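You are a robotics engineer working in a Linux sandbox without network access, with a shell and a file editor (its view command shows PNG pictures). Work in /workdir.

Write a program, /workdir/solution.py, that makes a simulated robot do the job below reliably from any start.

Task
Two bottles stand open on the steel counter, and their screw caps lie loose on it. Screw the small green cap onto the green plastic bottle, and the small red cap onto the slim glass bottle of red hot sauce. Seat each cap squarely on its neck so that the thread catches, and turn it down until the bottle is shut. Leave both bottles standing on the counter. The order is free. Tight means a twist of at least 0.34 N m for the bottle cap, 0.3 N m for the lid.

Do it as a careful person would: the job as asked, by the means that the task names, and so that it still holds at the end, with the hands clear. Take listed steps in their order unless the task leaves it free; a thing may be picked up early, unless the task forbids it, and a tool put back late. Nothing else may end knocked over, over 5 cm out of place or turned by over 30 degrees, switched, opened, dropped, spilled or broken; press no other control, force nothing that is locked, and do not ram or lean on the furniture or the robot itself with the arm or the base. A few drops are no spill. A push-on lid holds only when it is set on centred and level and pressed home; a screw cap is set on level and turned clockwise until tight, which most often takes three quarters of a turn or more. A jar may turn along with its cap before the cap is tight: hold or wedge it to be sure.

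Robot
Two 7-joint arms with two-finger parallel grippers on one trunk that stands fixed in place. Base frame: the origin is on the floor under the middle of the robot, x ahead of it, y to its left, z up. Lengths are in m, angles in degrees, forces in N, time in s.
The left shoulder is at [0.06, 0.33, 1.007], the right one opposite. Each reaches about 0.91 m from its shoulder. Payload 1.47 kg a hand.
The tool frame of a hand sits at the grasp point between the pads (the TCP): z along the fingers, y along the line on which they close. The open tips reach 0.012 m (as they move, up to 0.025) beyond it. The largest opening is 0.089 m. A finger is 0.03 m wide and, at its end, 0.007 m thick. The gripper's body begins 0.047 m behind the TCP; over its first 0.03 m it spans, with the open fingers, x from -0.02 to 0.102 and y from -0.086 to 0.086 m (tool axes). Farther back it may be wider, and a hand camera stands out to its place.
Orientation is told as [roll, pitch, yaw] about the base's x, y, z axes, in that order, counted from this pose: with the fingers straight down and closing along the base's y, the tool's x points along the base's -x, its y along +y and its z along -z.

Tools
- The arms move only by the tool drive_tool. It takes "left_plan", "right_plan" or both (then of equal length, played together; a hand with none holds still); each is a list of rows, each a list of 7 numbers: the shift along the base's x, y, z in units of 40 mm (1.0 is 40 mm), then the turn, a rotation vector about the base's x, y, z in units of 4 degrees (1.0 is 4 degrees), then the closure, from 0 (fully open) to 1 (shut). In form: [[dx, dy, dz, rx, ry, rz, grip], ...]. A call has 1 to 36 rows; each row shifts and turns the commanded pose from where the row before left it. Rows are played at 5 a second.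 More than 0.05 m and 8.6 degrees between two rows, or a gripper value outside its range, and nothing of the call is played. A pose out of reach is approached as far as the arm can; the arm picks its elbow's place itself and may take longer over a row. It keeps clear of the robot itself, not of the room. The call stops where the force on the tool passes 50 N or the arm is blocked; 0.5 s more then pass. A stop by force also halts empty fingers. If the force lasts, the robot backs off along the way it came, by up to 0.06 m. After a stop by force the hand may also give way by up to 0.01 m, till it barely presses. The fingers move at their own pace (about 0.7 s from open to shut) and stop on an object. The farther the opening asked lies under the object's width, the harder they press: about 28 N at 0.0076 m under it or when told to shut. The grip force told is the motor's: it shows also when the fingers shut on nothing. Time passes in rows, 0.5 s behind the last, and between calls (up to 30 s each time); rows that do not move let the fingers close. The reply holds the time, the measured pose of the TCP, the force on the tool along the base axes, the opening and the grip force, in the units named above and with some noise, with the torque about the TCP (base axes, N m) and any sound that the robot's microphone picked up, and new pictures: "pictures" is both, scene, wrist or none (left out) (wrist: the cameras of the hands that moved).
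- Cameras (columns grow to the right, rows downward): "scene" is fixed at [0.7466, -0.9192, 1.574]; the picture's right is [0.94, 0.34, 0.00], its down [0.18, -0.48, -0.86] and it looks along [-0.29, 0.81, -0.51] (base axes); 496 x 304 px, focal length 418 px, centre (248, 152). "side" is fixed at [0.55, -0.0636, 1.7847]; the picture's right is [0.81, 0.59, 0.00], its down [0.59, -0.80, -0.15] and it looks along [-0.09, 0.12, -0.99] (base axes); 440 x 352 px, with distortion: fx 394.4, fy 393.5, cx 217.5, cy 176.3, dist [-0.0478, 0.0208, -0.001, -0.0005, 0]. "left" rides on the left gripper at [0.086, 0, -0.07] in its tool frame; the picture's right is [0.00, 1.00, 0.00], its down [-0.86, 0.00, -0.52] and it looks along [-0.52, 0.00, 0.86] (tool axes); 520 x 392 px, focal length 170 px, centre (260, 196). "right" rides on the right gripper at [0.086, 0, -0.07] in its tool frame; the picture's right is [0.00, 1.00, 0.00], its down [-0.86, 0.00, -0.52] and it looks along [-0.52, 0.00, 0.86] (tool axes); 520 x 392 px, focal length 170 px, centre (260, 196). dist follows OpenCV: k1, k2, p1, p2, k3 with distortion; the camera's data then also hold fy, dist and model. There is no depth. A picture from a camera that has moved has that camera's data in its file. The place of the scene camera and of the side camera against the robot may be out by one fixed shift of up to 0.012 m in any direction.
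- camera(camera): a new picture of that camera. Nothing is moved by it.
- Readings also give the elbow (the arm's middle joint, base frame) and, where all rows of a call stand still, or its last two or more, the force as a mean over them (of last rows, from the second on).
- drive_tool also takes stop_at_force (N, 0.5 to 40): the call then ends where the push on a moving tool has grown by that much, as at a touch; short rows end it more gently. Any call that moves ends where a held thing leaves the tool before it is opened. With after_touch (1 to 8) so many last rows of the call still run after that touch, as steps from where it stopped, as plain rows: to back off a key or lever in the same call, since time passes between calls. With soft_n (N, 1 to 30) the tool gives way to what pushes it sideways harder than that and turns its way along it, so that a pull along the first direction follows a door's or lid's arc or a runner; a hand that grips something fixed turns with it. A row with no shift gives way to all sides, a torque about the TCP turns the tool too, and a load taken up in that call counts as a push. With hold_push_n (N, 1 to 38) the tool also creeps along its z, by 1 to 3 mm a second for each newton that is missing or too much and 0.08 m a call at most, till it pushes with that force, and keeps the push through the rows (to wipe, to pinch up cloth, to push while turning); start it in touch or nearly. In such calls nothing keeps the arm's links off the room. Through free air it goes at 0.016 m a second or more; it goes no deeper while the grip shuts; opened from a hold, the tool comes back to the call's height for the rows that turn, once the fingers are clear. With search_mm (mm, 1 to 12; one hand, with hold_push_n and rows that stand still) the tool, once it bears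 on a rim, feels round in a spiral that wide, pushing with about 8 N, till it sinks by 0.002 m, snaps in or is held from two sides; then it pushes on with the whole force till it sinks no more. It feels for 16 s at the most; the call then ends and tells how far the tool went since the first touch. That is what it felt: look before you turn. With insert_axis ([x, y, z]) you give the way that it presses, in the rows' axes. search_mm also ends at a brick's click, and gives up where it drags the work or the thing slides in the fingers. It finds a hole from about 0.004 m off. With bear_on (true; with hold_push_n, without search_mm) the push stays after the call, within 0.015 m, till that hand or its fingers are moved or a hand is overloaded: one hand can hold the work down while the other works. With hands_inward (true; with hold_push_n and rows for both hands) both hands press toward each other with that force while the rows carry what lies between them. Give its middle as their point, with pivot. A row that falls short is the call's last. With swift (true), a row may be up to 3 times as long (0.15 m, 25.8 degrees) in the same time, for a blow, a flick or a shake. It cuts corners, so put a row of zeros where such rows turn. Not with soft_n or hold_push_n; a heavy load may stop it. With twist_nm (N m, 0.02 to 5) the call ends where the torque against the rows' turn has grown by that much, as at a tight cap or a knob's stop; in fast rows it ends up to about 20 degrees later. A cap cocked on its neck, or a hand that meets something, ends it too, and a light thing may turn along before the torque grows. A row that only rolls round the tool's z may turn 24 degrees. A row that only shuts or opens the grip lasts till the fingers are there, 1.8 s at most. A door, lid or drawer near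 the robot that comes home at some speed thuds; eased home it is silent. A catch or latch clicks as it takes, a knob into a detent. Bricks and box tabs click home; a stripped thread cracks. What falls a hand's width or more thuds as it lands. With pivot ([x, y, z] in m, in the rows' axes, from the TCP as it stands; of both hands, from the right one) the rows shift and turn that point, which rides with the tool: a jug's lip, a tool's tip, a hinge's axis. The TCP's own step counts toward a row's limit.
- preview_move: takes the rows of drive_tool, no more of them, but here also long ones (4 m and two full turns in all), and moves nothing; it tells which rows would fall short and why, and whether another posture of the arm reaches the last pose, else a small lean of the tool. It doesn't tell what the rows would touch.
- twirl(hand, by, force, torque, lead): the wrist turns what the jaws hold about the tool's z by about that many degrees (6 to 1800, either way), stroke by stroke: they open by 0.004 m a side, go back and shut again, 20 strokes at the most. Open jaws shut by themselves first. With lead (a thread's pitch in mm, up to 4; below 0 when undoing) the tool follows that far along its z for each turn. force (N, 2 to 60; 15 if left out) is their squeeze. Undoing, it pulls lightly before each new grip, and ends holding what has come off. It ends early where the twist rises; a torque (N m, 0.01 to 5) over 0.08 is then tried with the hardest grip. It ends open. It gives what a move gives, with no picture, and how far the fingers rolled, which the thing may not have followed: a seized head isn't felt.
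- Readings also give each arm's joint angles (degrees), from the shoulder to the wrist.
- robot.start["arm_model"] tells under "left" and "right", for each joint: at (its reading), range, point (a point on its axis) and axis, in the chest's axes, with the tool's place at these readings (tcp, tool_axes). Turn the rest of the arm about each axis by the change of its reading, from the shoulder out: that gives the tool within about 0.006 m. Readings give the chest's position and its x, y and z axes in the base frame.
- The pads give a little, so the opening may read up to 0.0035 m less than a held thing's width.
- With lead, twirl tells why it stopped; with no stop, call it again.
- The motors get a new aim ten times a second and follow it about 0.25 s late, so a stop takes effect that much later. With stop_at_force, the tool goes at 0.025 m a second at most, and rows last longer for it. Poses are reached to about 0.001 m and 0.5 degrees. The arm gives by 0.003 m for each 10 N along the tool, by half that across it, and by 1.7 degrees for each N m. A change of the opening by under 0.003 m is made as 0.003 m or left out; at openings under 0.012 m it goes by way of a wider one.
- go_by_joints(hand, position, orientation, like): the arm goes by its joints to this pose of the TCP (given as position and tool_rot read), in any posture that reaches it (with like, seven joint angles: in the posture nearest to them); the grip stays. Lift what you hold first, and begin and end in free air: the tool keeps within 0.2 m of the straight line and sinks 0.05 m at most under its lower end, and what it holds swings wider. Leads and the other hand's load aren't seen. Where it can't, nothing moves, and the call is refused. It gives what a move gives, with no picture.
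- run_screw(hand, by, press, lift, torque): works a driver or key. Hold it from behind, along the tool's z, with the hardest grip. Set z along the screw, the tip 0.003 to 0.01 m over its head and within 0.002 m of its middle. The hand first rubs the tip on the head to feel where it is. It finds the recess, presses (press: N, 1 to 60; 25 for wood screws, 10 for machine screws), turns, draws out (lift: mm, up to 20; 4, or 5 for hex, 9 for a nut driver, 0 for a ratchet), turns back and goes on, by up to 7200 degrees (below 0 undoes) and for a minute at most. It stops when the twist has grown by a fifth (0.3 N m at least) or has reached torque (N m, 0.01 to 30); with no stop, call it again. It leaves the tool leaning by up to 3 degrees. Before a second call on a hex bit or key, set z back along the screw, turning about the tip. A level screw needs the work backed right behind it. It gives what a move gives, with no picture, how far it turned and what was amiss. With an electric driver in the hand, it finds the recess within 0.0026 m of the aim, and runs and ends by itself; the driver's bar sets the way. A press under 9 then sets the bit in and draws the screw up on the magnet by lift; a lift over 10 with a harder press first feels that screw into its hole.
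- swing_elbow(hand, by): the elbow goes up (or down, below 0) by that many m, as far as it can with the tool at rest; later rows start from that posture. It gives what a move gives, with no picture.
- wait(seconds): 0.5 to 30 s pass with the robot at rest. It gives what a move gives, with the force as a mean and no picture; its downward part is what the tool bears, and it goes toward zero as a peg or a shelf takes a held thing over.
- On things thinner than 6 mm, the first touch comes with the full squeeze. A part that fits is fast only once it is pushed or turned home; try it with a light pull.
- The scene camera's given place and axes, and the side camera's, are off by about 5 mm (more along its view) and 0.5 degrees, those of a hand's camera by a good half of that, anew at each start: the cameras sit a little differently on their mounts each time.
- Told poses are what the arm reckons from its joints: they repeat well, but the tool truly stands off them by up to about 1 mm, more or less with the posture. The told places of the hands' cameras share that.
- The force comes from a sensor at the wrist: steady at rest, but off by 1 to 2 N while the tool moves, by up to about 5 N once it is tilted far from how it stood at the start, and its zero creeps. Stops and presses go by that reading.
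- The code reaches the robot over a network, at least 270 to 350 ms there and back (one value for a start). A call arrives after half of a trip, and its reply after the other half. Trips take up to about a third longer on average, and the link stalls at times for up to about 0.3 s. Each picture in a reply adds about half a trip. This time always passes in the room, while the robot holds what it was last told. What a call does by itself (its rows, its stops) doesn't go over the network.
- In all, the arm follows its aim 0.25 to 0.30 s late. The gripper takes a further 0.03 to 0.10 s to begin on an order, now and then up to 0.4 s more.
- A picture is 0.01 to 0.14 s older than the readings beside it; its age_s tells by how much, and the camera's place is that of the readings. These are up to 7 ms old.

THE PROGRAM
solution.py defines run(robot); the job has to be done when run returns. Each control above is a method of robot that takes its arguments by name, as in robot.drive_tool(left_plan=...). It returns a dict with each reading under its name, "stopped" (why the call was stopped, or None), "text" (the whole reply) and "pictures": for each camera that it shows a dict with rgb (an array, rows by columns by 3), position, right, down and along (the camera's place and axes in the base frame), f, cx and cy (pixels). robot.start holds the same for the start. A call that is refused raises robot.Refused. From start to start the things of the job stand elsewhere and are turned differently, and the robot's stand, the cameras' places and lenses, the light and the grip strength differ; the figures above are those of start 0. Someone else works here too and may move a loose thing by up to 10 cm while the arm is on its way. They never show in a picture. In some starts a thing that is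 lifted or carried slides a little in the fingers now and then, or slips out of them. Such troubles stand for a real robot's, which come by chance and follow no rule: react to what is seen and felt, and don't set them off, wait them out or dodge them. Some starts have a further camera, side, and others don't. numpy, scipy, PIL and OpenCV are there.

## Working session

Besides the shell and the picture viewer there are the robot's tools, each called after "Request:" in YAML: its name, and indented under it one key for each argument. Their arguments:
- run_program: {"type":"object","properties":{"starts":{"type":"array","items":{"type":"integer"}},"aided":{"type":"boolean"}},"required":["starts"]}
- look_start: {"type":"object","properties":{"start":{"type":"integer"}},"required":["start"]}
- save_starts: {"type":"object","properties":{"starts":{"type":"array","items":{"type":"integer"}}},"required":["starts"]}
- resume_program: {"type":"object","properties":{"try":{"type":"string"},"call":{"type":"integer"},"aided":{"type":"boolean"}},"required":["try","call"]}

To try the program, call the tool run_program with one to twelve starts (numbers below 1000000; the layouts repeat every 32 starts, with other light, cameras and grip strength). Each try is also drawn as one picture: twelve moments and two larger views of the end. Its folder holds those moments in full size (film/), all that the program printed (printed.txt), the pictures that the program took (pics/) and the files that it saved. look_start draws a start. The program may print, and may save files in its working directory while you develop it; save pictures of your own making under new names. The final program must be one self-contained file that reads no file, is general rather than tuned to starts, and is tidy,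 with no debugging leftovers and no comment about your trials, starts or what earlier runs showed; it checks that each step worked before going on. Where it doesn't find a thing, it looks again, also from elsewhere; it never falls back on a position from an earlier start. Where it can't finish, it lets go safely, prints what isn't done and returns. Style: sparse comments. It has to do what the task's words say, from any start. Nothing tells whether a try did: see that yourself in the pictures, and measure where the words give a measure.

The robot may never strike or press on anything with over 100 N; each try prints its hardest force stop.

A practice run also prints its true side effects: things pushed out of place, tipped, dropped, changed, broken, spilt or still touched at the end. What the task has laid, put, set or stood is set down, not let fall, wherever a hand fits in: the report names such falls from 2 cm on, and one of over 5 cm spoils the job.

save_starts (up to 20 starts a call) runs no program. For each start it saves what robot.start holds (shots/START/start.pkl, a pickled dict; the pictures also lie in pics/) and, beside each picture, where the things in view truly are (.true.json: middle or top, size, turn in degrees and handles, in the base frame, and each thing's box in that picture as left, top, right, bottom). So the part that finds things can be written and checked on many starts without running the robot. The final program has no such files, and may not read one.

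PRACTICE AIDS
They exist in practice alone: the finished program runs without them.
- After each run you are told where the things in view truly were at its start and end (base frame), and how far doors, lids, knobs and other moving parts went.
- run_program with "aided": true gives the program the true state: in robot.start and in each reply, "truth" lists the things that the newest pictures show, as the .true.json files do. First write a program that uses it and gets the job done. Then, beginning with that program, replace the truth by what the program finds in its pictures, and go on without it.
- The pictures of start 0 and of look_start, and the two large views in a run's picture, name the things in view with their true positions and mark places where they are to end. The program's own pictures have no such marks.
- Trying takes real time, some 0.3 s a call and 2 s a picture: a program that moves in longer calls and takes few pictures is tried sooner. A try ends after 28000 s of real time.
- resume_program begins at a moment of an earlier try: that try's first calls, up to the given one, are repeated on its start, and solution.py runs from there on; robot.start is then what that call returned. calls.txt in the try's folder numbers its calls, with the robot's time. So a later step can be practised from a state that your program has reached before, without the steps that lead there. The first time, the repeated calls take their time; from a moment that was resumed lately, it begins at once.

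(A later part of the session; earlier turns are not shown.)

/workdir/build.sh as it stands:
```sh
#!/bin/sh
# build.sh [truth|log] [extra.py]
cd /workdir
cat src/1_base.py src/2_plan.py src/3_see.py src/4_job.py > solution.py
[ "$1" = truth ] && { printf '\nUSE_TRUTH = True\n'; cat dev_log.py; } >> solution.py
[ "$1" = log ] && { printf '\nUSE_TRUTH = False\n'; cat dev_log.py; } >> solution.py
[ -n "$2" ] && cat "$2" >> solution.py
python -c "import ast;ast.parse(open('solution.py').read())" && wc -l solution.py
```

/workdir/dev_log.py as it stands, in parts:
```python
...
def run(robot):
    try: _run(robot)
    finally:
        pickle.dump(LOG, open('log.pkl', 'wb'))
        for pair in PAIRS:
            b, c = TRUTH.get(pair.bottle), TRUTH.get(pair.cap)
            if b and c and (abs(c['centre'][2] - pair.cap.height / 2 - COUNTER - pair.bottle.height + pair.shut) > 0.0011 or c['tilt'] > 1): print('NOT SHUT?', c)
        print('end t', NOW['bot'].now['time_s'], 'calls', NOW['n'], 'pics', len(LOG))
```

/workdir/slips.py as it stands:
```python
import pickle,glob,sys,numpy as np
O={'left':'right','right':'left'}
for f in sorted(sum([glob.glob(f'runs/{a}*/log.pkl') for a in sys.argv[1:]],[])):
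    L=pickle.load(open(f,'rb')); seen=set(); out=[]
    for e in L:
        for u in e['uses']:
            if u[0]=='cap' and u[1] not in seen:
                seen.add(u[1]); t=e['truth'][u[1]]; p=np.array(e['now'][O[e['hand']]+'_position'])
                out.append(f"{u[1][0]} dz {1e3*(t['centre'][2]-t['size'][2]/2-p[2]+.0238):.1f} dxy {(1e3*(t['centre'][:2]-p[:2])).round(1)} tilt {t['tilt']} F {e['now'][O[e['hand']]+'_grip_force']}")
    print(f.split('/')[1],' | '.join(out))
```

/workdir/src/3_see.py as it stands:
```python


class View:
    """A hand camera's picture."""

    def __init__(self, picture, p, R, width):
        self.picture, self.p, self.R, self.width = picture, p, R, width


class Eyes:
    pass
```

Request:
run_program:
  starts: [9,13,14,15,16,17,18,19,20,21,22,23]
  aided: true

```text
start 9: the program crashed; ended at 8 s after 4 calls; force stops 0; side effects: none; picture: runs/015_start9/film.png
truly, at the start (base frame, m): lime juice bottle middle [0.574, -0.016, 0.871], turned 29.0 degrees; hot sauce bottle middle [0.472, 0.116, 0.891], turned 150.0 degrees; lid middle [0.53, 0.28, 0.809], turned 180.0 degrees; bottle cap middle [0.53, -0.18, 0.808], turned 180.0 degrees
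truly, at the end (base frame, m): lime juice bottle middle [0.574, -0.016, 0.871], turned 29.0 degrees; hot sauce bottle middle [0.472, 0.116, 0.891], turned 150.0 degrees; lid middle [0.53, 0.28, 0.809], turned 180.0 degrees; slice of tomato middle [0.745, 0.21, 0.808], turned -140.0 degrees; slice of tomato middle [0.745, 0.14, 0.808], turned 180.0 degrees; slice of tomato middle [0.745, 0.28, 0.808], turned -100.0 degrees; bottle cap middle [0.53, -0.18, 0.808], turned 180.0 degrees; salad tray middle [0.805, 0.235, 0.807], turned 180.0 degrees; slice of cucumber middle [0.82, 0.185, 0.807], turned -130.0 degrees; slice of cucumber middle [0.815, 0.24, 0.807], turned -80.0 degrees; slice of cucumber middle [0.815, 0.13, 0.807], turned 180.0 degrees; sausage middle [0.85, 0.315, 0.814]
NOT SHUT? {'name': 'bottle cap', 'centre': [0.53, -0.18, 0.808], 'size': [0.029, 0.029, 0.016], 'yaw': 180.0, 'tilt': 0, 'foot_top_z': [0.8, 0.816]}
NOT SHUT? {'name': 'lid', 'centre': [0.53, 0.28, 0.809], 'size': [0.028, 0.028, 0.018], 'yaw': 180.0, 'tilt': 0, 'foot_top_z': [0.8, 0.818]}
end t 7.4 calls 4 pics 2
Traceback (most recent call last):
  File "solution.py", line 798, in run
    try: _run(robot)
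         ~~~~^^^^^^^
  File "solution.py", line 741, in run
    Job(robot).run()
    ~~~~~~~~~~~~~~^^
  File "solution.py", line 726, in run
    self.survey(views)
    ~~~~~~~~~~~^^^^^^^
  File "solution.py", line 561, in survey
    views.append(self.bot.look(hand))
                 ~~~~~~~~~~~~~^^^^^^
  File "solution.py", line 504, in look
    self.call("camera", camera=hand)
    ~~~~~~~~~^^^^^^^^^^^^^^^^^^^^^^^
  File "solution.py", line 764, in call
    reply = _call(self, control, **kw); NOW['closed'] = 1; NOW['n'] = NOW.get('n', 0) + 1; _note(reply)
                                                                                           ~~~~~^^^^^^^
  File "solution.py", line 758, in _note
    near = min(norm(np.subtract(reply[h + '_position'], t['centre'])) for h in OTHER) < 0.04
           ~~~^^^^^^^^^^^^^^^^^^^^^^^^^^^^^^^^^^^^^^^^^^^^^^^^^^^^^^^^^^^^^^^^^^^^^^^
  File "solution.py", line 758, in <genexpr>
    near = min(norm(np.subtract(reply[h + '_position'], t['centre'])) for h in OTHER) < 0.04
                                ~~~~~^^^^^^^^^^^^^^^^^
KeyError: 'left_position'

start 13: the program crashed; ended at 8 s after 4 calls; force stops 0; side effects: none; picture: runs/015_start13/film.png
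truly, at the start (base frame, m): lime juice bottle middle [0.479, -0.261, 0.871], turned -36.0 degrees; hot sauce bottle middle [0.611, 0.235, 0.891], turned -145.0 degrees; lid middle [0.53, 0.28, 0.809], turned 180.0 degrees; bottle cap middle [0.53, -0.18, 0.808], turned 180.0 degrees
truly, at the end (base frame, m): lime juice bottle middle [0.479, -0.261, 0.871], turned -36.0 degrees; hot sauce bottle middle [0.611, 0.235, 0.891], turned -145.0 degrees; lid middle [0.53, 0.28, 0.809], turned 180.0 degrees; slice of tomato middle [0.745, 0.21, 0.808], turned -140.0 degrees; slice of tomato middle [0.745, 0.14, 0.808], turned 180.0 degrees; slice of tomato middle [0.745, 0.28, 0.808], turned -100.0 degrees; salad tray middle [0.805, 0.235, 0.807], turned 180.0 degrees; slice of cucumber middle [0.82, 0.185, 0.807], turned -130.0 degrees; slice of cucumber middle [0.815, 0.24, 0.807], turned -80.0 degrees; slice of cucumber middle [0.815, 0.13, 0.807], turned 180.0 degrees; sausage middle [0.85, 0.315, 0.814]; bottle cap middle [0.53, -0.18, 0.808], turned 180.0 degrees
NOT SHUT? {'name': 'bottle cap', 'centre': [0.53, -0.18, 0.808], 'size': [0.029, 0.029, 0.016], 'yaw': 180.0, 'tilt': 0, 'foot_top_z': [0.8, 0.816]}
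NOT SHUT? {'name': 'lid', 'centre': [0.53, 0.28, 0.809], 'size': [0.028, 0.028, 0.018], 'yaw': 180.0, 'tilt': 0, 'foot_top_z': [0.8, 0.818]}
end t 7.4 calls 4 pics 2
Traceback (most recent call last):
  File "solution.py", line 798, in run
    try: _run(robot)
         ~~~~^^^^^^^
  File "solution.py", line 741, in run
    Job(robot).run()
    ~~~~~~~~~~~~~~^^
  File "solution.py", line 726, in run
    self.survey(views)
    ~~~~~~~~~~~^^^^^^^
  File "solution.py", line 561, in survey
    views.append(self.bot.look(hand))
                 ~~~~~~~~~~~~~^^^^^^
  File "solution.py", line 504, in look
    self.call("camera", camera=hand)
    ~~~~~~~~~^^^^^^^^^^^^^^^^^^^^^^^
  File "solution.py", line 764, in call
    reply = _call(self, control, **kw); NOW['closed'] = 1; NOW['n'] = NOW.get('n', 0) + 1; _note(reply)
                                                                                           ~~~~~^^^^^^^
  File "solution.py", line 758, in _note
    near = min(norm(np.subtract(reply[h + '_position'], t['centre'])) for h in OTHER) < 0.04
           ~~~^^^^^^^^^^^^^^^^^^^^^^^^^^^^^^^^^^^^^^^^^^^^^^^^^^^^^^^^^^^^^^^^^^^^^^^
  File "solution.py", line 758, in <genexpr>
    near = min(norm(np.subtract(reply[h + '_position'], t['centre'])) for h in OTHER) < 0.04
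                                ~~~~~^^^^^^^^^^^^^^^^^
KeyError: 'left_position'

start 14: the program crashed; ended at 8 s after 4 calls; force stops 0; side effects: none; picture: runs/015_start14/film.png
truly, at the start (base frame, m): lime juice bottle middle [0.545, 0.148, 0.871], turned 80.0 degrees; hot sauce bottle middle [0.469, 0.343, 0.891], turned -33.0 degrees; bottle cap middle [0.53, -0.18, 0.808], turned 180.0 degrees; lid middle [0.53, 0.28, 0.809], turned 180.0 degrees
truly, at the end (base frame, m): lime juice bottle middle [0.545, 0.148, 0.871], turned 80.0 degrees; hot sauce bottle middle [0.469, 0.343, 0.891], turned -33.0 degrees; lid middle [0.53, 0.28, 0.809], turned 180.0 degrees; slice of tomato middle [0.745, 0.21, 0.808], turned -140.0 degrees; slice of tomato middle [0.745, 0.14, 0.808], turned 180.0 degrees; slice of tomato middle [0.745, 0.28, 0.808], turned -100.0 degrees; bottle cap middle [0.53, -0.18, 0.808], turned 180.0 degrees; salad tray middle [0.805, 0.235, 0.807], turned 180.0 degrees; slice of cucumber middle [0.82, 0.185, 0.807], turned -130.0 degrees; slice of cucumber middle [0.815, 0.24, 0.807], turned -80.0 degrees; slice of cucumber middle [0.815, 0.13, 0.807], turned 180.0 degrees; sausage middle [0.85, 0.315, 0.814]
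NOT SHUT? {'name': 'bottle cap', 'centre': [0.53, -0.18, 0.808], 'size': [0.029, 0.029, 0.016], 'yaw': 180.0, 'tilt': 0, 'foot_top_z': [0.8, 0.816]}
NOT SHUT? {'name': 'lid', 'centre': [0.53, 0.28, 0.809], 'size': [0.028, 0.028, 0.018], 'yaw': 180.0, 'tilt': 0, 'foot_top_z': [0.8, 0.818]}
end t 7.8 calls 4 pics 2
Traceback (most recent call last):
  File "solution.py", line 798, in run
    try: _run(robot)
         ~~~~^^^^^^^
  File "solution.py", line 741, in run
    Job(robot).run()
    ~~~~~~~~~~~~~~^^
  File "solution.py", line 726, in run
    self.survey(views)
    ~~~~~~~~~~~^^^^^^^
  File "solution.py", line 561, in survey
    views.append(self.bot.look(hand))
                 ~~~~~~~~~~~~~^^^^^^
  File "solution.py", line 504, in look
    self.call("camera", camera=hand)
    ~~~~~~~~~^^^^^^^^^^^^^^^^^^^^^^^
  File "solution.py", line 764, in call
    reply = _call(self, control, **kw); NOW['closed'] = 1; NOW['n'] = NOW.get('n', 0) + 1; _note(reply)
                                                                                           ~~~~~^^^^^^^
  File "solution.py", line 758, in _note
    near = min(norm(np.subtract(reply[h + '_position'], t['centre'])) for h in OTHER) < 0.04
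           ~~~^^^^^^^^^^^^^^^^^^^^^^^^^^^^^^^^^^^^^^^^^^^^^^^^^^^^^^^^^^^^^^^^^^^^^^^
  File "solution.py", line 758, in <genexpr>
    near = min(norm(np.subtract(reply[h + '_position'], t['centre'])) for h in OTHER) < 0.04
                                ~~~~~^^^^^^^^^^^^^^^^^
KeyError: 'left_position'

start 15: the program crashed; ended at 8 s after 4 calls; force stops 0; side effects: none; picture: runs/015_start15/film.png
truly, at the start (base frame, m): lime juice bottle middle [0.474, -0.078, 0.871], turned -156.0 degrees; hot sauce bottle middle [0.594, -0.087, 0.891], turned -51.0 degrees; lid middle [0.48, 0.18, 0.809], turned 180.0 degrees; bottle cap middle [0.48, -0.28, 0.808], turned 180.0 degrees
truly, at the end (base frame, m): lime juice bottle middle [0.474, -0.078, 0.871], turned -156.0 degrees; hot sauce bottle middle [0.594, -0.087, 0.891], turned -51.0 degrees; lid middle [0.48, 0.18, 0.809], turned 180.0 degrees; slice of tomato middle [0.695, 0.18, 0.808], turned -100.0 degrees; slice of tomato middle [0.695, 0.11, 0.808], turned -140.0 degrees; slice of tomato middle [0.695, 0.04, 0.808], turned 180.0 degrees; salad tray middle [0.755, 0.135, 0.807], turned 180.0 degrees; slice of cucumber middle [0.765, 0.14, 0.807], turned -80.0 degrees; sausage middle [0.8, 0.215, 0.814]; bottle cap middle [0.48, -0.28, 0.808], turned 180.0 degrees; sausage middle [0.8, 0.245, 0.814]; slice of cucumber middle [0.77, 0.085, 0.807], turned -130.0 degrees; slice of cucumber middle [0.765, 0.03, 0.807], turned 180.0 degrees; tongs middle [0.807, 0.374, 0.815], turned -2.0 degrees; slice of cucumber middle [0.83, 0.035, 0.807], turned -30.0 degrees
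NOT SHUT? {'name': 'bottle cap', 'centre': [0.48, -0.28, 0.808], 'size': [0.029, 0.029, 0.016], 'yaw': 180.0, 'tilt': 0, 'foot_top_z': [0.8, 0.816]}
NOT SHUT? {'name': 'lid', 'centre': [0.48, 0.18, 0.809], 'size': [0.028, 0.028, 0.018], 'yaw': 180.0, 'tilt': 0, 'foot_top_z': [0.8, 0.818]}
end t 7.0 calls 4 pics 2
Traceback (most recent call last):
  File "solution.py", line 798, in run
    try: _run(robot)
         ~~~~^^^^^^^
  File "solution.py", line 741, in run
    Job(robot).run()
    ~~~~~~~~~~~~~~^^
  File "solution.py", line 726, in run
    self.survey(views)
    ~~~~~~~~~~~^^^^^^^
  File "solution.py", line 561, in survey
    views.append(self.bot.look(hand))
                 ~~~~~~~~~~~~~^^^^^^
  File "solution.py", line 504, in look
    self.call("camera", camera=hand)
    ~~~~~~~~~^^^^^^^^^^^^^^^^^^^^^^^
  File "solution.py", line 764, in call
    reply = _call(self, control, **kw); NOW['closed'] = 1; NOW['n'] = NOW.get('n', 0) + 1; _note(reply)
                                                                                           ~~~~~^^^^^^^
  File "solution.py", line 758, in _note
    near = min(norm(np.subtract(reply[h + '_position'], t['centre'])) for h in OTHER) < 0.04
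           ~~~^^^^^^^^^^^^^^^^^^^^^^^^^^^^^^^^^^^^^^^^^^^^^^^^^^^^^^^^^^^^^^^^^^^^^^^
  File "solution.py", line 758, in <genexpr>
    near = min(norm(np.subtract(reply[h + '_position'], t['centre'])) for h in OTHER) < 0.04
                                ~~~~~^^^^^^^^^^^^^^^^^
KeyError: 'left_position'

start 16: the program crashed; ended at 8 s after 4 calls; force stops 0; side effects: none; picture: runs/015_start16/film.png
truly, at the start (base frame, m): lime juice bottle middle [0.609, -0.309, 0.871], turned 72.0 degrees; hot sauce bottle middle [0.624, 0.002, 0.891], turned -108.0 degrees; lid middle [0.53, 0.18, 0.809], turned 180.0 degrees
truly, at the end (base frame, m): lime juice bottle middle [0.609, -0.309, 0.871], turned 72.0 degrees; hot sauce bottle middle [0.624, 0.002, 0.891], turned -108.0 degrees; lid middle [0.53, 0.18, 0.809], turned 180.0 degrees; slice of tomato middle [0.745, 0.18, 0.808], turned -100.0 degrees; slice of tomato middle [0.745, 0.11, 0.808], turned -140.0 degrees; slice of tomato middle [0.745, 0.04, 0.808], turned 180.0 degrees; salad tray middle [0.805, 0.135, 0.807], turned 180.0 degrees; slice of cucumber middle [0.815, 0.14, 0.807], turned -80.0 degrees; slice of cucumber middle [0.82, 0.085, 0.807], turned -130.0 degrees; sausage middle [0.85, 0.215, 0.814]; sausage middle [0.85, 0.245, 0.814]; slice of cucumber middle [0.815, 0.03, 0.807], turned 180.0 degrees
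NOT SHUT? {'name': 'lid', 'centre': [0.53, 0.18, 0.809], 'size': [0.028, 0.028, 0.018], 'yaw': 180.0, 'tilt': 0, 'foot_top_z': [0.8, 0.818]}
end t 7.1 calls 4 pics 2
Traceback (most recent call last):
  File "solution.py", line 798, in run
    try: _run(robot)
         ~~~~^^^^^^^
  File "solution.py", line 741, in run
    Job(robot).run()
    ~~~~~~~~~~~~~~^^
  File "solution.py", line 726, in run
    self.survey(views)
    ~~~~~~~~~~~^^^^^^^
  File "solution.py", line 561, in survey
    views.append(self.bot.look(hand))
                 ~~~~~~~~~~~~~^^^^^^
  File "solution.py", line 504, in look
    self.call("camera", camera=hand)
    ~~~~~~~~~^^^^^^^^^^^^^^^^^^^^^^^
  File "solution.py", line 764, in call
    reply = _call(self, control, **kw); NOW['closed'] = 1; NOW['n'] = NOW.get('n', 0) + 1; _note(reply)
                                                                                           ~~~~~^^^^^^^
  File "solution.py", line 758, in _note
    near = min(norm(np.subtract(reply[h + '_position'], t['centre'])) for h in OTHER) < 0.04
           ~~~^^^^^^^^^^^^^^^^^^^^^^^^^^^^^^^^^^^^^^^^^^^^^^^^^^^^^^^^^^^^^^^^^^^^^^^
  File "solution.py", line 758, in <genexpr>
    near = min(norm(np.subtract(reply[h + '_position'], t['centre'])) for h in OTHER) < 0.04
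                                ~~~~~^^^^^^^^^^^^^^^^^
KeyError: 'left_position'

start 17: the program crashed; ended at 8 s after 4 calls; force stops 0; side effects: none; picture: runs/015_start17/film.png
truly, at the start (base frame, m): lime juice bottle middle [0.493, -0.029, 0.871], turned 11.0 degrees; hot sauce bottle middle [0.462, 0.246, 0.891], turned -150.0 degrees; bottle cap middle [0.53, -0.18, 0.808], turned 180.0 degrees; lid middle [0.53, 0.28, 0.809], turned 180.0 degrees
truly, at the end (base frame, m): lime juice bottle middle [0.493, -0.029, 0.871], turned 11.0 degrees; hot sauce bottle middle [0.462, 0.246, 0.891], turned -150.0 degrees; lid middle [0.53, 0.28, 0.809], turned 180.0 degrees; bottle cap middle [0.53, -0.18, 0.808], turned 180.0 degrees; slice of tomato middle [0.745, 0.21, 0.808], turned -140.0 degrees; slice of tomato middle [0.745, 0.14, 0.808], turned 180.0 degrees; slice of tomato middle [0.745, 0.28, 0.808], turned -100.0 degrees; salad tray middle [0.805, 0.235, 0.807], turned 180.0 degrees; slice of cucumber middle [0.82, 0.185, 0.807], turned -130.0 degrees; slice of cucumber middle [0.815, 0.24, 0.807], turned -80.0 degrees; slice of cucumber middle [0.815, 0.13, 0.807], turned 180.0 degrees; sausage middle [0.85, 0.315, 0.814]
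NOT SHUT? {'name': 'bottle cap', 'centre': [0.53, -0.18, 0.808], 'size': [0.029, 0.029, 0.016], 'yaw': 180.0, 'tilt': 0, 'foot_top_z': [0.8, 0.816]}
NOT SHUT? {'name': 'lid', 'centre': [0.53, 0.28, 0.809], 'size': [0.028, 0.028, 0.018], 'yaw': 180.0, 'tilt': 0, 'foot_top_z': [0.8, 0.818]}
end t 7.4 calls 4 pics 2
Traceback (most recent call last):
  File "solution.py", line 798, in run
    try: _run(robot)
         ~~~~^^^^^^^
  File "solution.py", line 741, in run
    Job(robot).run()
    ~~~~~~~~~~~~~~^^
  File "solution.py", line 726, in run
    self.survey(views)
    ~~~~~~~~~~~^^^^^^^
  File "solution.py", line 561, in survey
    views.append(self.bot.look(hand))
                 ~~~~~~~~~~~~~^^^^^^
  File "solution.py", line 504, in look
    self.call("camera", camera=hand)
    ~~~~~~~~~^^^^^^^^^^^^^^^^^^^^^^^
  File "solution.py", line 764, in call
    reply = _call(self, control, **kw); NOW['closed'] = 1; NOW['n'] = NOW.get('n', 0) + 1; _note(reply)
                                                                                           ~~~~~^^^^^^^
  File "solution.py", line 758, in _note
    near = min(norm(np.subtract(reply[h + '_position'], t['centre'])) for h in OTHER) < 0.04
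           ~~~^^^^^^^^^^^^^^^^^^^^^^^^^^^^^^^^^^^^^^^^^^^^^^^^^^^^^^^^^^^^^^^^^^^^^^^
  File "solution.py", line 758, in <genexpr>
    near = min(norm(np.subtract(reply[h + '_position'], t['centre'])) for h in OTHER) < 0.04
                                ~~~~~^^^^^^^^^^^^^^^^^
KeyError: 'left_position'

start 18: the program crashed; ended at 8 s after 4 calls; force stops 0; side effects: none; picture: runs/015_start18/film.png
truly, at the start (base frame, m): lime juice bottle middle [0.561, -0.123, 0.871], turned 169.0 degrees; hot sauce bottle middle [0.551, 0.244, 0.891], turned 120.0 degrees; lid middle [0.53, 0.18, 0.809], turned 180.0 degrees
truly, at the end (base frame, m): lime juice bottle middle [0.561, -0.123, 0.871], turned 169.0 degrees; hot sauce bottle middle [0.551, 0.244, 0.891], turned 120.0 degrees; lid middle [0.53, 0.18, 0.809], turned 180.0 degrees; slice of tomato middle [0.745, 0.18, 0.808], turned -100.0 degrees; slice of tomato middle [0.745, 0.11, 0.808], turned -140.0 degrees; slice of tomato middle [0.745, 0.04, 0.808], turned 180.0 degrees; salad tray middle [0.805, 0.135, 0.807], turned 180.0 degrees; slice of cucumber middle [0.815, 0.14, 0.807], turned -80.0 degrees; sausage middle [0.85, 0.215, 0.814]; slice of cucumber middle [0.82, 0.085, 0.807], turned -130.0 degrees; sausage middle [0.85, 0.245, 0.814]; slice of cucumber middle [0.815, 0.03, 0.807], turned 180.0 degrees; bottle cap middle [0.53, -0.28, 0.808], turned 180.0 degrees
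NOT SHUT? {'name': 'bottle cap', 'centre': [0.53, -0.28, 0.808], 'size': [0.029, 0.029, 0.016], 'yaw': 180.0, 'tilt': 0, 'foot_top_z': [0.8, 0.816]}
NOT SHUT? {'name': 'lid', 'centre': [0.53, 0.18, 0.809], 'size': [0.028, 0.028, 0.018], 'yaw': 180.0, 'tilt': 0, 'foot_top_z': [0.8, 0.818]}
end t 7.7 calls 4 pics 2
Traceback (most recent call last):
  File "solution.py", line 798, in run
    try: _run(robot)
         ~~~~^^^^^^^
  File "solution.py", line 741, in run
    Job(robot).run()
    ~~~~~~~~~~~~~~^^
  File "solution.py", line 726, in run
    self.survey(views)
    ~~~~~~~~~~~^^^^^^^
  File "solution.py", line 561, in survey
    views.append(self.bot.look(hand))
                 ~~~~~~~~~~~~~^^^^^^
  File "solution.py", line 504, in look
    self.call("camera", camera=hand)
    ~~~~~~~~~^^^^^^^^^^^^^^^^^^^^^^^
  File "solution.py", line 764, in call
    reply = _call(self, control, **kw); NOW['closed'] = 1; NOW['n'] = NOW.get('n', 0) + 1; _note(reply)
                                                                                           ~~~~~^^^^^^^
  File "solution.py", line 758, in _note
    near = min(norm(np.subtract(reply[h + '_position'], t['centre'])) for h in OTHER) < 0.04
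           ~~~^^^^^^^^^^^^^^^^^^^^^^^^^^^^^^^^^^^^^^^^^^^^^^^^^^^^^^^^^^^^^^^^^^^^^^^
  File "solution.py", line 758, in <genexpr>
    near = min(norm(np.subtract(reply[h + '_position'], t['centre'])) for h in OTHER) < 0.04
                                ~~~~~^^^^^^^^^^^^^^^^^
KeyError: 'left_position'

start 19: the program crashed; ended at 8 s after 4 calls; force stops 0; side effects: none; picture: runs/015_start19/film.png
truly, at the start (base frame, m): lime juice bottle middle [0.461, 0.09, 0.871], turned -164.0 degrees; hot sauce bottle middle [0.449, 0.192, 0.891], turned 61.0 degrees; bottle cap middle [0.48, -0.18, 0.808], turned 180.0 degrees; lid middle [0.48, 0.28, 0.809], turned 180.0 degrees
truly, at the end (base frame, m): lime juice bottle middle [0.461, 0.09, 0.871], turned -164.0 degrees; hot sauce bottle middle [0.449, 0.192, 0.891], turned 61.0 degrees; slice of tomato middle [0.695, 0.21, 0.808], turned -140.0 degrees; lid middle [0.48, 0.28, 0.809], turned 180.0 degrees; slice of tomato middle [0.695, 0.14, 0.808], turned 180.0 degrees; slice of tomato middle [0.695, 0.28, 0.808], turned -100.0 degrees; bottle cap middle [0.48, -0.18, 0.808], turned 180.0 degrees; salad tray middle [0.755, 0.235, 0.807], turned 180.0 degrees; slice of cucumber middle [0.77, 0.185, 0.807], turned -130.0 degrees; slice of cucumber middle [0.765, 0.24, 0.807], turned -80.0 degrees; slice of cucumber middle [0.765, 0.13, 0.807], turned 180.0 degrees; sausage middle [0.8, 0.315, 0.814]; slice of cucumber middle [0.83, 0.135, 0.807], turned -30.0 degrees; sausage middle [0.8, 0.345, 0.814]; slice of cheese middle [0.75, -0.025, 0.811]; slice of cheese middle [0.75, -0.025, 0.808]
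NOT SHUT? {'name': 'bottle cap', 'centre': [0.48, -0.18, 0.808], 'size': [0.029, 0.029, 0.016], 'yaw': 180.0, 'tilt': 0, 'foot_top_z': [0.8, 0.816]}
NOT SHUT? {'name': 'lid', 'centre': [0.48, 0.28, 0.809], 'size': [0.028, 0.028, 0.018], 'yaw': 180.0, 'tilt': 0, 'foot_top_z': [0.8, 0.818]}
end t 7.5 calls 4 pics 2
Traceback (most recent call last):
  File "solution.py", line 798, in run
    try: _run(robot)
         ~~~~^^^^^^^
  File "solution.py", line 741, in run
    Job(robot).run()
    ~~~~~~~~~~~~~~^^
  File "solution.py", line 726, in run
    self.survey(views)
    ~~~~~~~~~~~^^^^^^^
  File "solution.py", line 561, in survey
    views.append(self.bot.look(hand))
                 ~~~~~~~~~~~~~^^^^^^
  File "solution.py", line 504, in look
    self.call("camera", camera=hand)
    ~~~~~~~~~^^^^^^^^^^^^^^^^^^^^^^^
  File "solution.py", line 764, in call
    reply = _call(self, control, **kw); NOW['closed'] = 1; NOW['n'] = NOW.get('n', 0) + 1; _note(reply)
                                                                                           ~~~~~^^^^^^^
  File "solution.py", line 758, in _note
    near = min(norm(np.subtract(reply[h + '_position'], t['centre'])) for h in OTHER) < 0.04
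           ~~~^^^^^^^^^^^^^^^^^^^^^^^^^^^^^^^^^^^^^^^^^^^^^^^^^^^^^^^^^^^^^^^^^^^^^^^
  File "solution.py", line 758, in <genexpr>
    near = min(norm(np.subtract(reply[h + '_position'], t['centre'])) for h in OTHER) < 0.04
                                ~~~~~^^^^^^^^^^^^^^^^^
KeyError: 'left_position'

start 20: the program crashed; ended at 8 s after 4 calls; force stops 0; side effects: none; picture: runs/015_start20/film.png
truly, at the start (base frame, m): lime juice bottle middle [0.462, -0.046, 0.871], turned 88.0 degrees; hot sauce bottle middle [0.556, -0.031, 0.891], turned -76.0 degrees; bottle cap middle [0.53, -0.23, 0.808], turned 180.0 degrees; lid middle [0.53, 0.23, 0.809], turned 180.0 degrees
truly, at the end (base frame, m): lime juice bottle middle [0.462, -0.046, 0.871], turned 88.0 degrees; hot sauce bottle middle [0.556, -0.031, 0.891], turned -76.0 degrees; lid middle [0.53, 0.23, 0.809], turned 180.0 degrees; bottle cap middle [0.53, -0.23, 0.808], turned 180.0 degrees; slice of tomato middle [0.745, 0.16, 0.808], turned -140.0 degrees; slice of tomato middle [0.745, 0.23, 0.808], turned -100.0 degrees; slice of tomato middle [0.745, 0.09, 0.808], turned 180.0 degrees; salad tray middle [0.805, 0.185, 0.807], turned 180.0 degrees; slice of cucumber middle [0.815, 0.19, 0.807], turned -80.0 degrees; slice of cucumber middle [0.82, 0.135, 0.807], turned -130.0 degrees; slice of cucumber middle [0.815, 0.08, 0.807], turned 180.0 degrees; sausage middle [0.85, 0.265, 0.814]; sausage middle [0.85, 0.295, 0.814]
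NOT SHUT? {'name': 'bottle cap', 'centre': [0.53, -0.23, 0.808], 'size': [0.029, 0.029, 0.016], 'yaw': 180.0, 'tilt': 0, 'foot_top_z': [0.8, 0.816]}
NOT SHUT? {'name': 'lid', 'centre': [0.53, 0.23, 0.809], 'size': [0.028, 0.028, 0.018], 'yaw': 180.0, 'tilt': 0, 'foot_top_z': [0.8, 0.818]}
end t 7.8 calls 4 pics 2
Traceback (most recent call last):
  File "solution.py", line 798, in run
    try: _run(robot)
         ~~~~^^^^^^^
  File "solution.py", line 741, in run
    Job(robot).run()
    ~~~~~~~~~~~~~~^^
  File "solution.py", line 726, in run
    self.survey(views)
    ~~~~~~~~~~~^^^^^^^
  File "solution.py", line 561, in survey
    views.append(self.bot.look(hand))
                 ~~~~~~~~~~~~~^^^^^^
  File "solution.py", line 504, in look
    self.call("camera", camera=hand)
    ~~~~~~~~~^^^^^^^^^^^^^^^^^^^^^^^
  File "solution.py", line 764, in call
    reply = _call(self, control, **kw); NOW['closed'] = 1; NOW['n'] = NOW.get('n', 0) + 1; _note(reply)
                                                                                           ~~~~~^^^^^^^
  File "solution.py", line 758, in _note
    near = min(norm(np.subtract(reply[h + '_position'], t['centre'])) for h in OTHER) < 0.04
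           ~~~^^^^^^^^^^^^^^^^^^^^^^^^^^^^^^^^^^^^^^^^^^^^^^^^^^^^^^^^^^^^^^^^^^^^^^^
  File "solution.py", line 758, in <genexpr>
    near = min(norm(np.subtract(reply[h + '_position'], t['centre'])) for h in OTHER) < 0.04
                                ~~~~~^^^^^^^^^^^^^^^^^
KeyError: 'left_position'

start 21: the program crashed; ended at 8 s after 4 calls; force stops 0; side effects: none; picture: runs/015_start21/film.png
truly, at the start (base frame, m): lime juice bottle middle [0.635, -0.165, 0.871], turned -8.0 degrees; hot sauce bottle middle [0.654, -0.017, 0.891], turned -72.0 degrees; lid middle [0.53, 0.18, 0.809], turned 180.0 degrees; bottle cap middle [0.53, -0.28, 0.808], turned 180.0 degrees
truly, at the end (base frame, m): lime juice bottle middle [0.635, -0.165, 0.871], turned -8.0 degrees; hot sauce bottle middle [0.654, -0.017, 0.891], turned -72.0 degrees; lid middle [0.53, 0.18, 0.809], turned 180.0 degrees; slice of tomato middle [0.745, 0.18, 0.808], turned -100.0 degrees; slice of tomato middle [0.745, 0.11, 0.808], turned -140.0 degrees; slice of tomato middle [0.745, 0.04, 0.808], turned 180.0 degrees; salad tray middle [0.805, 0.135, 0.807], turned 180.0 degrees; slice of cucumber middle [0.815, 0.14, 0.807], turned -80.0 degrees; sausage middle [0.85, 0.215, 0.814]; slice of cucumber middle [0.82, 0.085, 0.807], turned -130.0 degrees; sausage middle [0.85, 0.245, 0.814]; bottle cap middle [0.53, -0.28, 0.808], turned 180.0 degrees; slice of cucumber middle [0.815, 0.03, 0.807], turned 180.0 degrees
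NOT SHUT? {'name': 'bottle cap', 'centre': [0.53, -0.28, 0.808], 'size': [0.029, 0.029, 0.016], 'yaw': 180.0, 'tilt': 0, 'foot_top_z': [0.8, 0.816]}
NOT SHUT? {'name': 'lid', 'centre': [0.53, 0.18, 0.809], 'size': [0.028, 0.028, 0.018], 'yaw': 180.0, 'tilt': 0, 'foot_top_z': [0.8, 0.818]}
end t 7.5 calls 4 pics 2
Traceback (most recent call last):
  File "solution.py", line 798, in run
    try: _run(robot)
         ~~~~^^^^^^^
  File "solution.py", line 741, in run
    Job(robot).run()
    ~~~~~~~~~~~~~~^^
  File "solution.py", line 726, in run
    self.survey(views)
    ~~~~~~~~~~~^^^^^^^
  File "solution.py", line 561, in survey
    views.append(self.bot.look(hand))
                 ~~~~~~~~~~~~~^^^^^^
  File "solution.py", line 504, in look
    self.call("camera", camera=hand)
    ~~~~~~~~~^^^^^^^^^^^^^^^^^^^^^^^
  File "solution.py", line 764, in call
    reply = _call(self, control, **kw); NOW['closed'] = 1; NOW['n'] = NOW.get('n', 0) + 1; _note(reply)
                                                                                           ~~~~~^^^^^^^
  File "solution.py", line 758, in _note
    near = min(norm(np.subtract(reply[h + '_position'], t['centre'])) for h in OTHER) < 0.04
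           ~~~^^^^^^^^^^^^^^^^^^^^^^^^^^^^^^^^^^^^^^^^^^^^^^^^^^^^^^^^^^^^^^^^^^^^^^^
  File "solution.py", line 758, in <genexpr>
    near = min(norm(np.subtract(reply[h + '_position'], t['centre'])) for h in OTHER) < 0.04
                                ~~~~~^^^^^^^^^^^^^^^^^
KeyError: 'left_position'

start 22: the program crashed; ended at 8 s after 4 calls; force stops 0; side effects: none; picture: runs/015_start22/film.png
truly, at the start (base frame, m): lime juice bottle middle [0.589, 0.031, 0.871], turned -64.0 degrees; hot sauce bottle middle [0.431, 0.179, 0.891], turned -91.0 degrees; bottle cap middle [0.48, -0.18, 0.808], turned -180.0 degrees; lid middle [0.48, 0.28, 0.809], turned -180.0 degrees
truly, at the end (base frame, m): lime juice bottle middle [0.589, 0.031, 0.871], turned -64.0 degrees; hot sauce bottle middle [0.431, 0.179, 0.891], turned -91.0 degrees; slice of tomato middle [0.695, 0.21, 0.808], turned -140.0 degrees; slice of tomato middle [0.695, 0.14, 0.808], turned -180.0 degrees; lid middle [0.48, 0.28, 0.809], turned -180.0 degrees; slice of tomato middle [0.695, 0.28, 0.808], turned -100.0 degrees; salad tray middle [0.755, 0.235, 0.807], turned -180.0 degrees; slice of cucumber middle [0.77, 0.185, 0.807], turned -130.0 degrees; slice of cucumber middle [0.765, 0.24, 0.807], turned -80.0 degrees; slice of cucumber middle [0.765, 0.13, 0.807], turned -180.0 degrees; bottle cap middle [0.48, -0.18, 0.808], turned -180.0 degrees; sausage middle [0.8, 0.315, 0.814]; slice of cucumber middle [0.83, 0.135, 0.807], turned -30.0 degrees; sausage middle [0.8, 0.345, 0.814]; slice of cheese middle [0.75, -0.025, 0.811]; slice of cheese middle [0.75, -0.025, 0.808]
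NOT SHUT? {'name': 'bottle cap', 'centre': [0.48, -0.18, 0.808], 'size': [0.029, 0.029, 0.016], 'yaw': -180.0, 'tilt': 0, 'foot_top_z': [0.8, 0.816]}
NOT SHUT? {'name': 'lid', 'centre': [0.48, 0.28, 0.809], 'size': [0.028, 0.028, 0.018], 'yaw': -180.0, 'tilt': 0, 'foot_top_z': [0.8, 0.818]}
end t 7.2 calls 4 pics 2
Traceback (most recent call last):
  File "solution.py", line 798, in run
    try: _run(robot)
         ~~~~^^^^^^^
  File "solution.py", line 741, in run
    Job(robot).run()
    ~~~~~~~~~~~~~~^^
  File "solution.py", line 726, in run
    self.survey(views)
    ~~~~~~~~~~~^^^^^^^
  File "solution.py", line 561, in survey
    views.append(self.bot.look(hand))
                 ~~~~~~~~~~~~~^^^^^^
  File "solution.py", line 504, in look
    self.call("camera", camera=hand)
    ~~~~~~~~~^^^^^^^^^^^^^^^^^^^^^^^
  File "solution.py", line 764, in call
    reply = _call(self, control, **kw); NOW['closed'] = 1; NOW['n'] = NOW.get('n', 0) + 1; _note(reply)
                                                                                           ~~~~~^^^^^^^
  File "solution.py", line 758, in _note
    near = min(norm(np.subtract(reply[h + '_position'], t['centre'])) for h in OTHER) < 0.04
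           ~~~^^^^^^^^^^^^^^^^^^^^^^^^^^^^^^^^^^^^^^^^^^^^^^^^^^^^^^^^^^^^^^^^^^^^^^^
  File "solution.py", line 758, in <genexpr>
    near = min(norm(np.subtract(reply[h + '_position'], t['centre'])) for h in OTHER) < 0.04
                                ~~~~~^^^^^^^^^^^^^^^^^
KeyError: 'left_position'

start 23: the program crashed; ended at 7 s after 4 calls; force stops 0; side effects: none; picture: runs/015_start23/film.png
truly, at the start (base frame, m): lime juice bottle middle [0.506, 0.009, 0.871], turned -85.0 degrees; hot sauce bottle middle [0.556, 0.252, 0.891], turned -141.0 degrees; lid middle [0.48, 0.23, 0.809], turned 180.0 degrees; bottle cap middle [0.48, -0.23, 0.808], turned 180.0 degrees
truly, at the end (base frame, m): lime juice bottle middle [0.506, 0.009, 0.871], turned -85.0 degrees; hot sauce bottle middle [0.556, 0.252, 0.891], turned -141.0 degrees; lid middle [0.48, 0.23, 0.809], turned 180.0 degrees; slice of tomato middle [0.695, 0.16, 0.808], turned -140.0 degrees; slice of tomato middle [0.695, 0.23, 0.808], turned -100.0 degrees; slice of tomato middle [0.695, 0.09, 0.808], turned 180.0 degrees; salad tray middle [0.755, 0.185, 0.807], turned 180.0 degrees; slice of cucumber middle [0.765, 0.19, 0.807], turned -80.0 degrees; slice of cucumber middle [0.77, 0.135, 0.807], turned -130.0 degrees; slice of cucumber middle [0.765, 0.08, 0.807], turned 180.0 degrees; sausage middle [0.8, 0.265, 0.814]; sausage middle [0.8, 0.295, 0.814]; bottle cap middle [0.48, -0.23, 0.808], turned 180.0 degrees; slice of cucumber middle [0.83, 0.085, 0.807], turned -30.0 degrees
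NOT SHUT? {'name': 'bottle cap', 'centre': [0.48, -0.23, 0.808], 'size': [0.029, 0.029, 0.016], 'yaw': 180.0, 'tilt': 0, 'foot_top_z': [0.8, 0.816]}
NOT SHUT? {'name': 'lid', 'centre': [0.48, 0.23, 0.809], 'size': [0.028, 0.028, 0.018], 'yaw': 180.0, 'tilt': 0, 'foot_top_z': [0.8, 0.818]}
end t 6.8 calls 4 pics 2
Traceback (most recent call last):
  File "solution.py", line 798, in run
    try: _run(robot)
         ~~~~^^^^^^^
  File "solution.py", line 741, in run
    Job(robot).run()
    ~~~~~~~~~~~~~~^^
  File "solution.py", line 726, in run
    self.survey(views)
    ~~~~~~~~~~~^^^^^^^
  File "solution.py", line 561, in survey
    views.append(self.bot.look(hand))
                 ~~~~~~~~~~~~~^^^^^^
  File "solution.py", line 504, in look
    self.call("camera", camera=hand)
    ~~~~~~~~~^^^^^^^^^^^^^^^^^^^^^^^
  File "solution.py", line 764, in call
    reply = _call(self, control, **kw); NOW['closed'] = 1; NOW['n'] = NOW.get('n', 0) + 1; _note(reply)
                                                                                           ~~~~~^^^^^^^
  File "solution.py", line 758, in _note
    near = min(norm(np.subtract(reply[h + '_position'], t['centre'])) for h in OTHER) < 0.04
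           ~~~^^^^^^^^^^^^^^^^^^^^^^^^^^^^^^^^^^^^^^^^^^^^^^^^^^^^^^^^^^^^^^^^^^^^^^^
  File "solution.py", line 758, in <genexpr>
    near = min(norm(np.subtract(reply[h + '_position'], t['centre'])) for h in OTHER) < 0.04
                                ~~~~~^^^^^^^^^^^^^^^^^
KeyError: 'left_position'
```

```bash
cd /workdir && rm -rf runs/015_* ; sed -i "s/near = min(norm(np.subtract(reply\[h + '_position'\]/near = min(norm(np.subtract((NOW['bot'].now if 'bot' in NOW else reply)[h + '_position']/" dev_log.py && sed -i "s/print('NOT SHUT?', c)/print('NOT SHUT?', c['name'], c['centre'], c['tilt'])/" dev_log.py && ./build.sh truth
```

```text
804 solution.py
```

Request:
run_program:
  starts: [9]
  aided: true

```text
start 9: the program ran to its end; ended at 218 s after 113 calls; force stops 0; side effects: none; picture: runs/016_start9/film.png
truly, at the start (base frame, m): lime juice bottle middle [0.574, -0.016, 0.871], turned 29.0 degrees; hot sauce bottle middle [0.472, 0.116, 0.891], turned 150.0 degrees; lid middle [0.53, 0.28, 0.809], turned 180.0 degrees; bottle cap middle [0.53, -0.18, 0.808], turned 180.0 degrees
truly, at the end (base frame, m): lime juice bottle middle [0.574, -0.016, 0.871], turned 30.0 degrees; hot sauce bottle middle [0.471, 0.116, 0.891], turned 149.0 degrees
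truly, parts that move: right counter drawer slides from 0 (shut) to 380 (open) mm: 0 at the start, 0 to 0 on the way, 0 at the end; left counter drawer slides from 0 (shut) to 380 (open) mm: 0 at the start, 0 to 0 on the way, 0 at the end
end t 218.2 calls 113 pics 40
```

```bash
cd /workdir && cat runs/016_start9/dev.txt; python slips.py 016
```

```text
red cap right 0.0 [0. 0. 0.] True
   touch 0.0003116554121112003 [-0.1, 0.1, 0.6]
   risen 0.0016116554121111681 [0.0, 0.0, 0.3]
   closed 0.002011655412111235 [-0.2, 0.1, 0.5]
   depth 0.011450000000000182
   seated [ 0.      0.     -0.0122]
   [stop] call 51 t 100.8 twirl the twist at the wrist rose to the torque asked for
   twirl the twist at the wrist rose to the torque asked for 258.0 4
   shut [ 0.      0.     -0.0142]
green cap left 5.0 [0. 0. 0.] True
   touch 0.00011165541211122232 [-0.5, -0.7, 0.7]
   risen 0.0010116554121112342 [-0.4, -1.0, 0.1]
   closed 0.0017116554121111571 [-0.5, -0.5, 0.1]
   depth 0.010200000000000098
   seated [ 0.      0.     -0.0101]
   [stop] call 104 t 201.9 twirl the twist at the wrist rose to the torque asked for
   twirl the twist at the wrist rose to the torque asked for 260.0 4
   shut [ 0.     -0.001  -0.0131]
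end t 218.2 calls 113 pics 40
016_start9 r dz -1.7 dxy [-0.6  0.4] tilt 1 F 28.3 | g dz -1.0 dxy [-0.8  0. ] tilt 0 F 28.1
```

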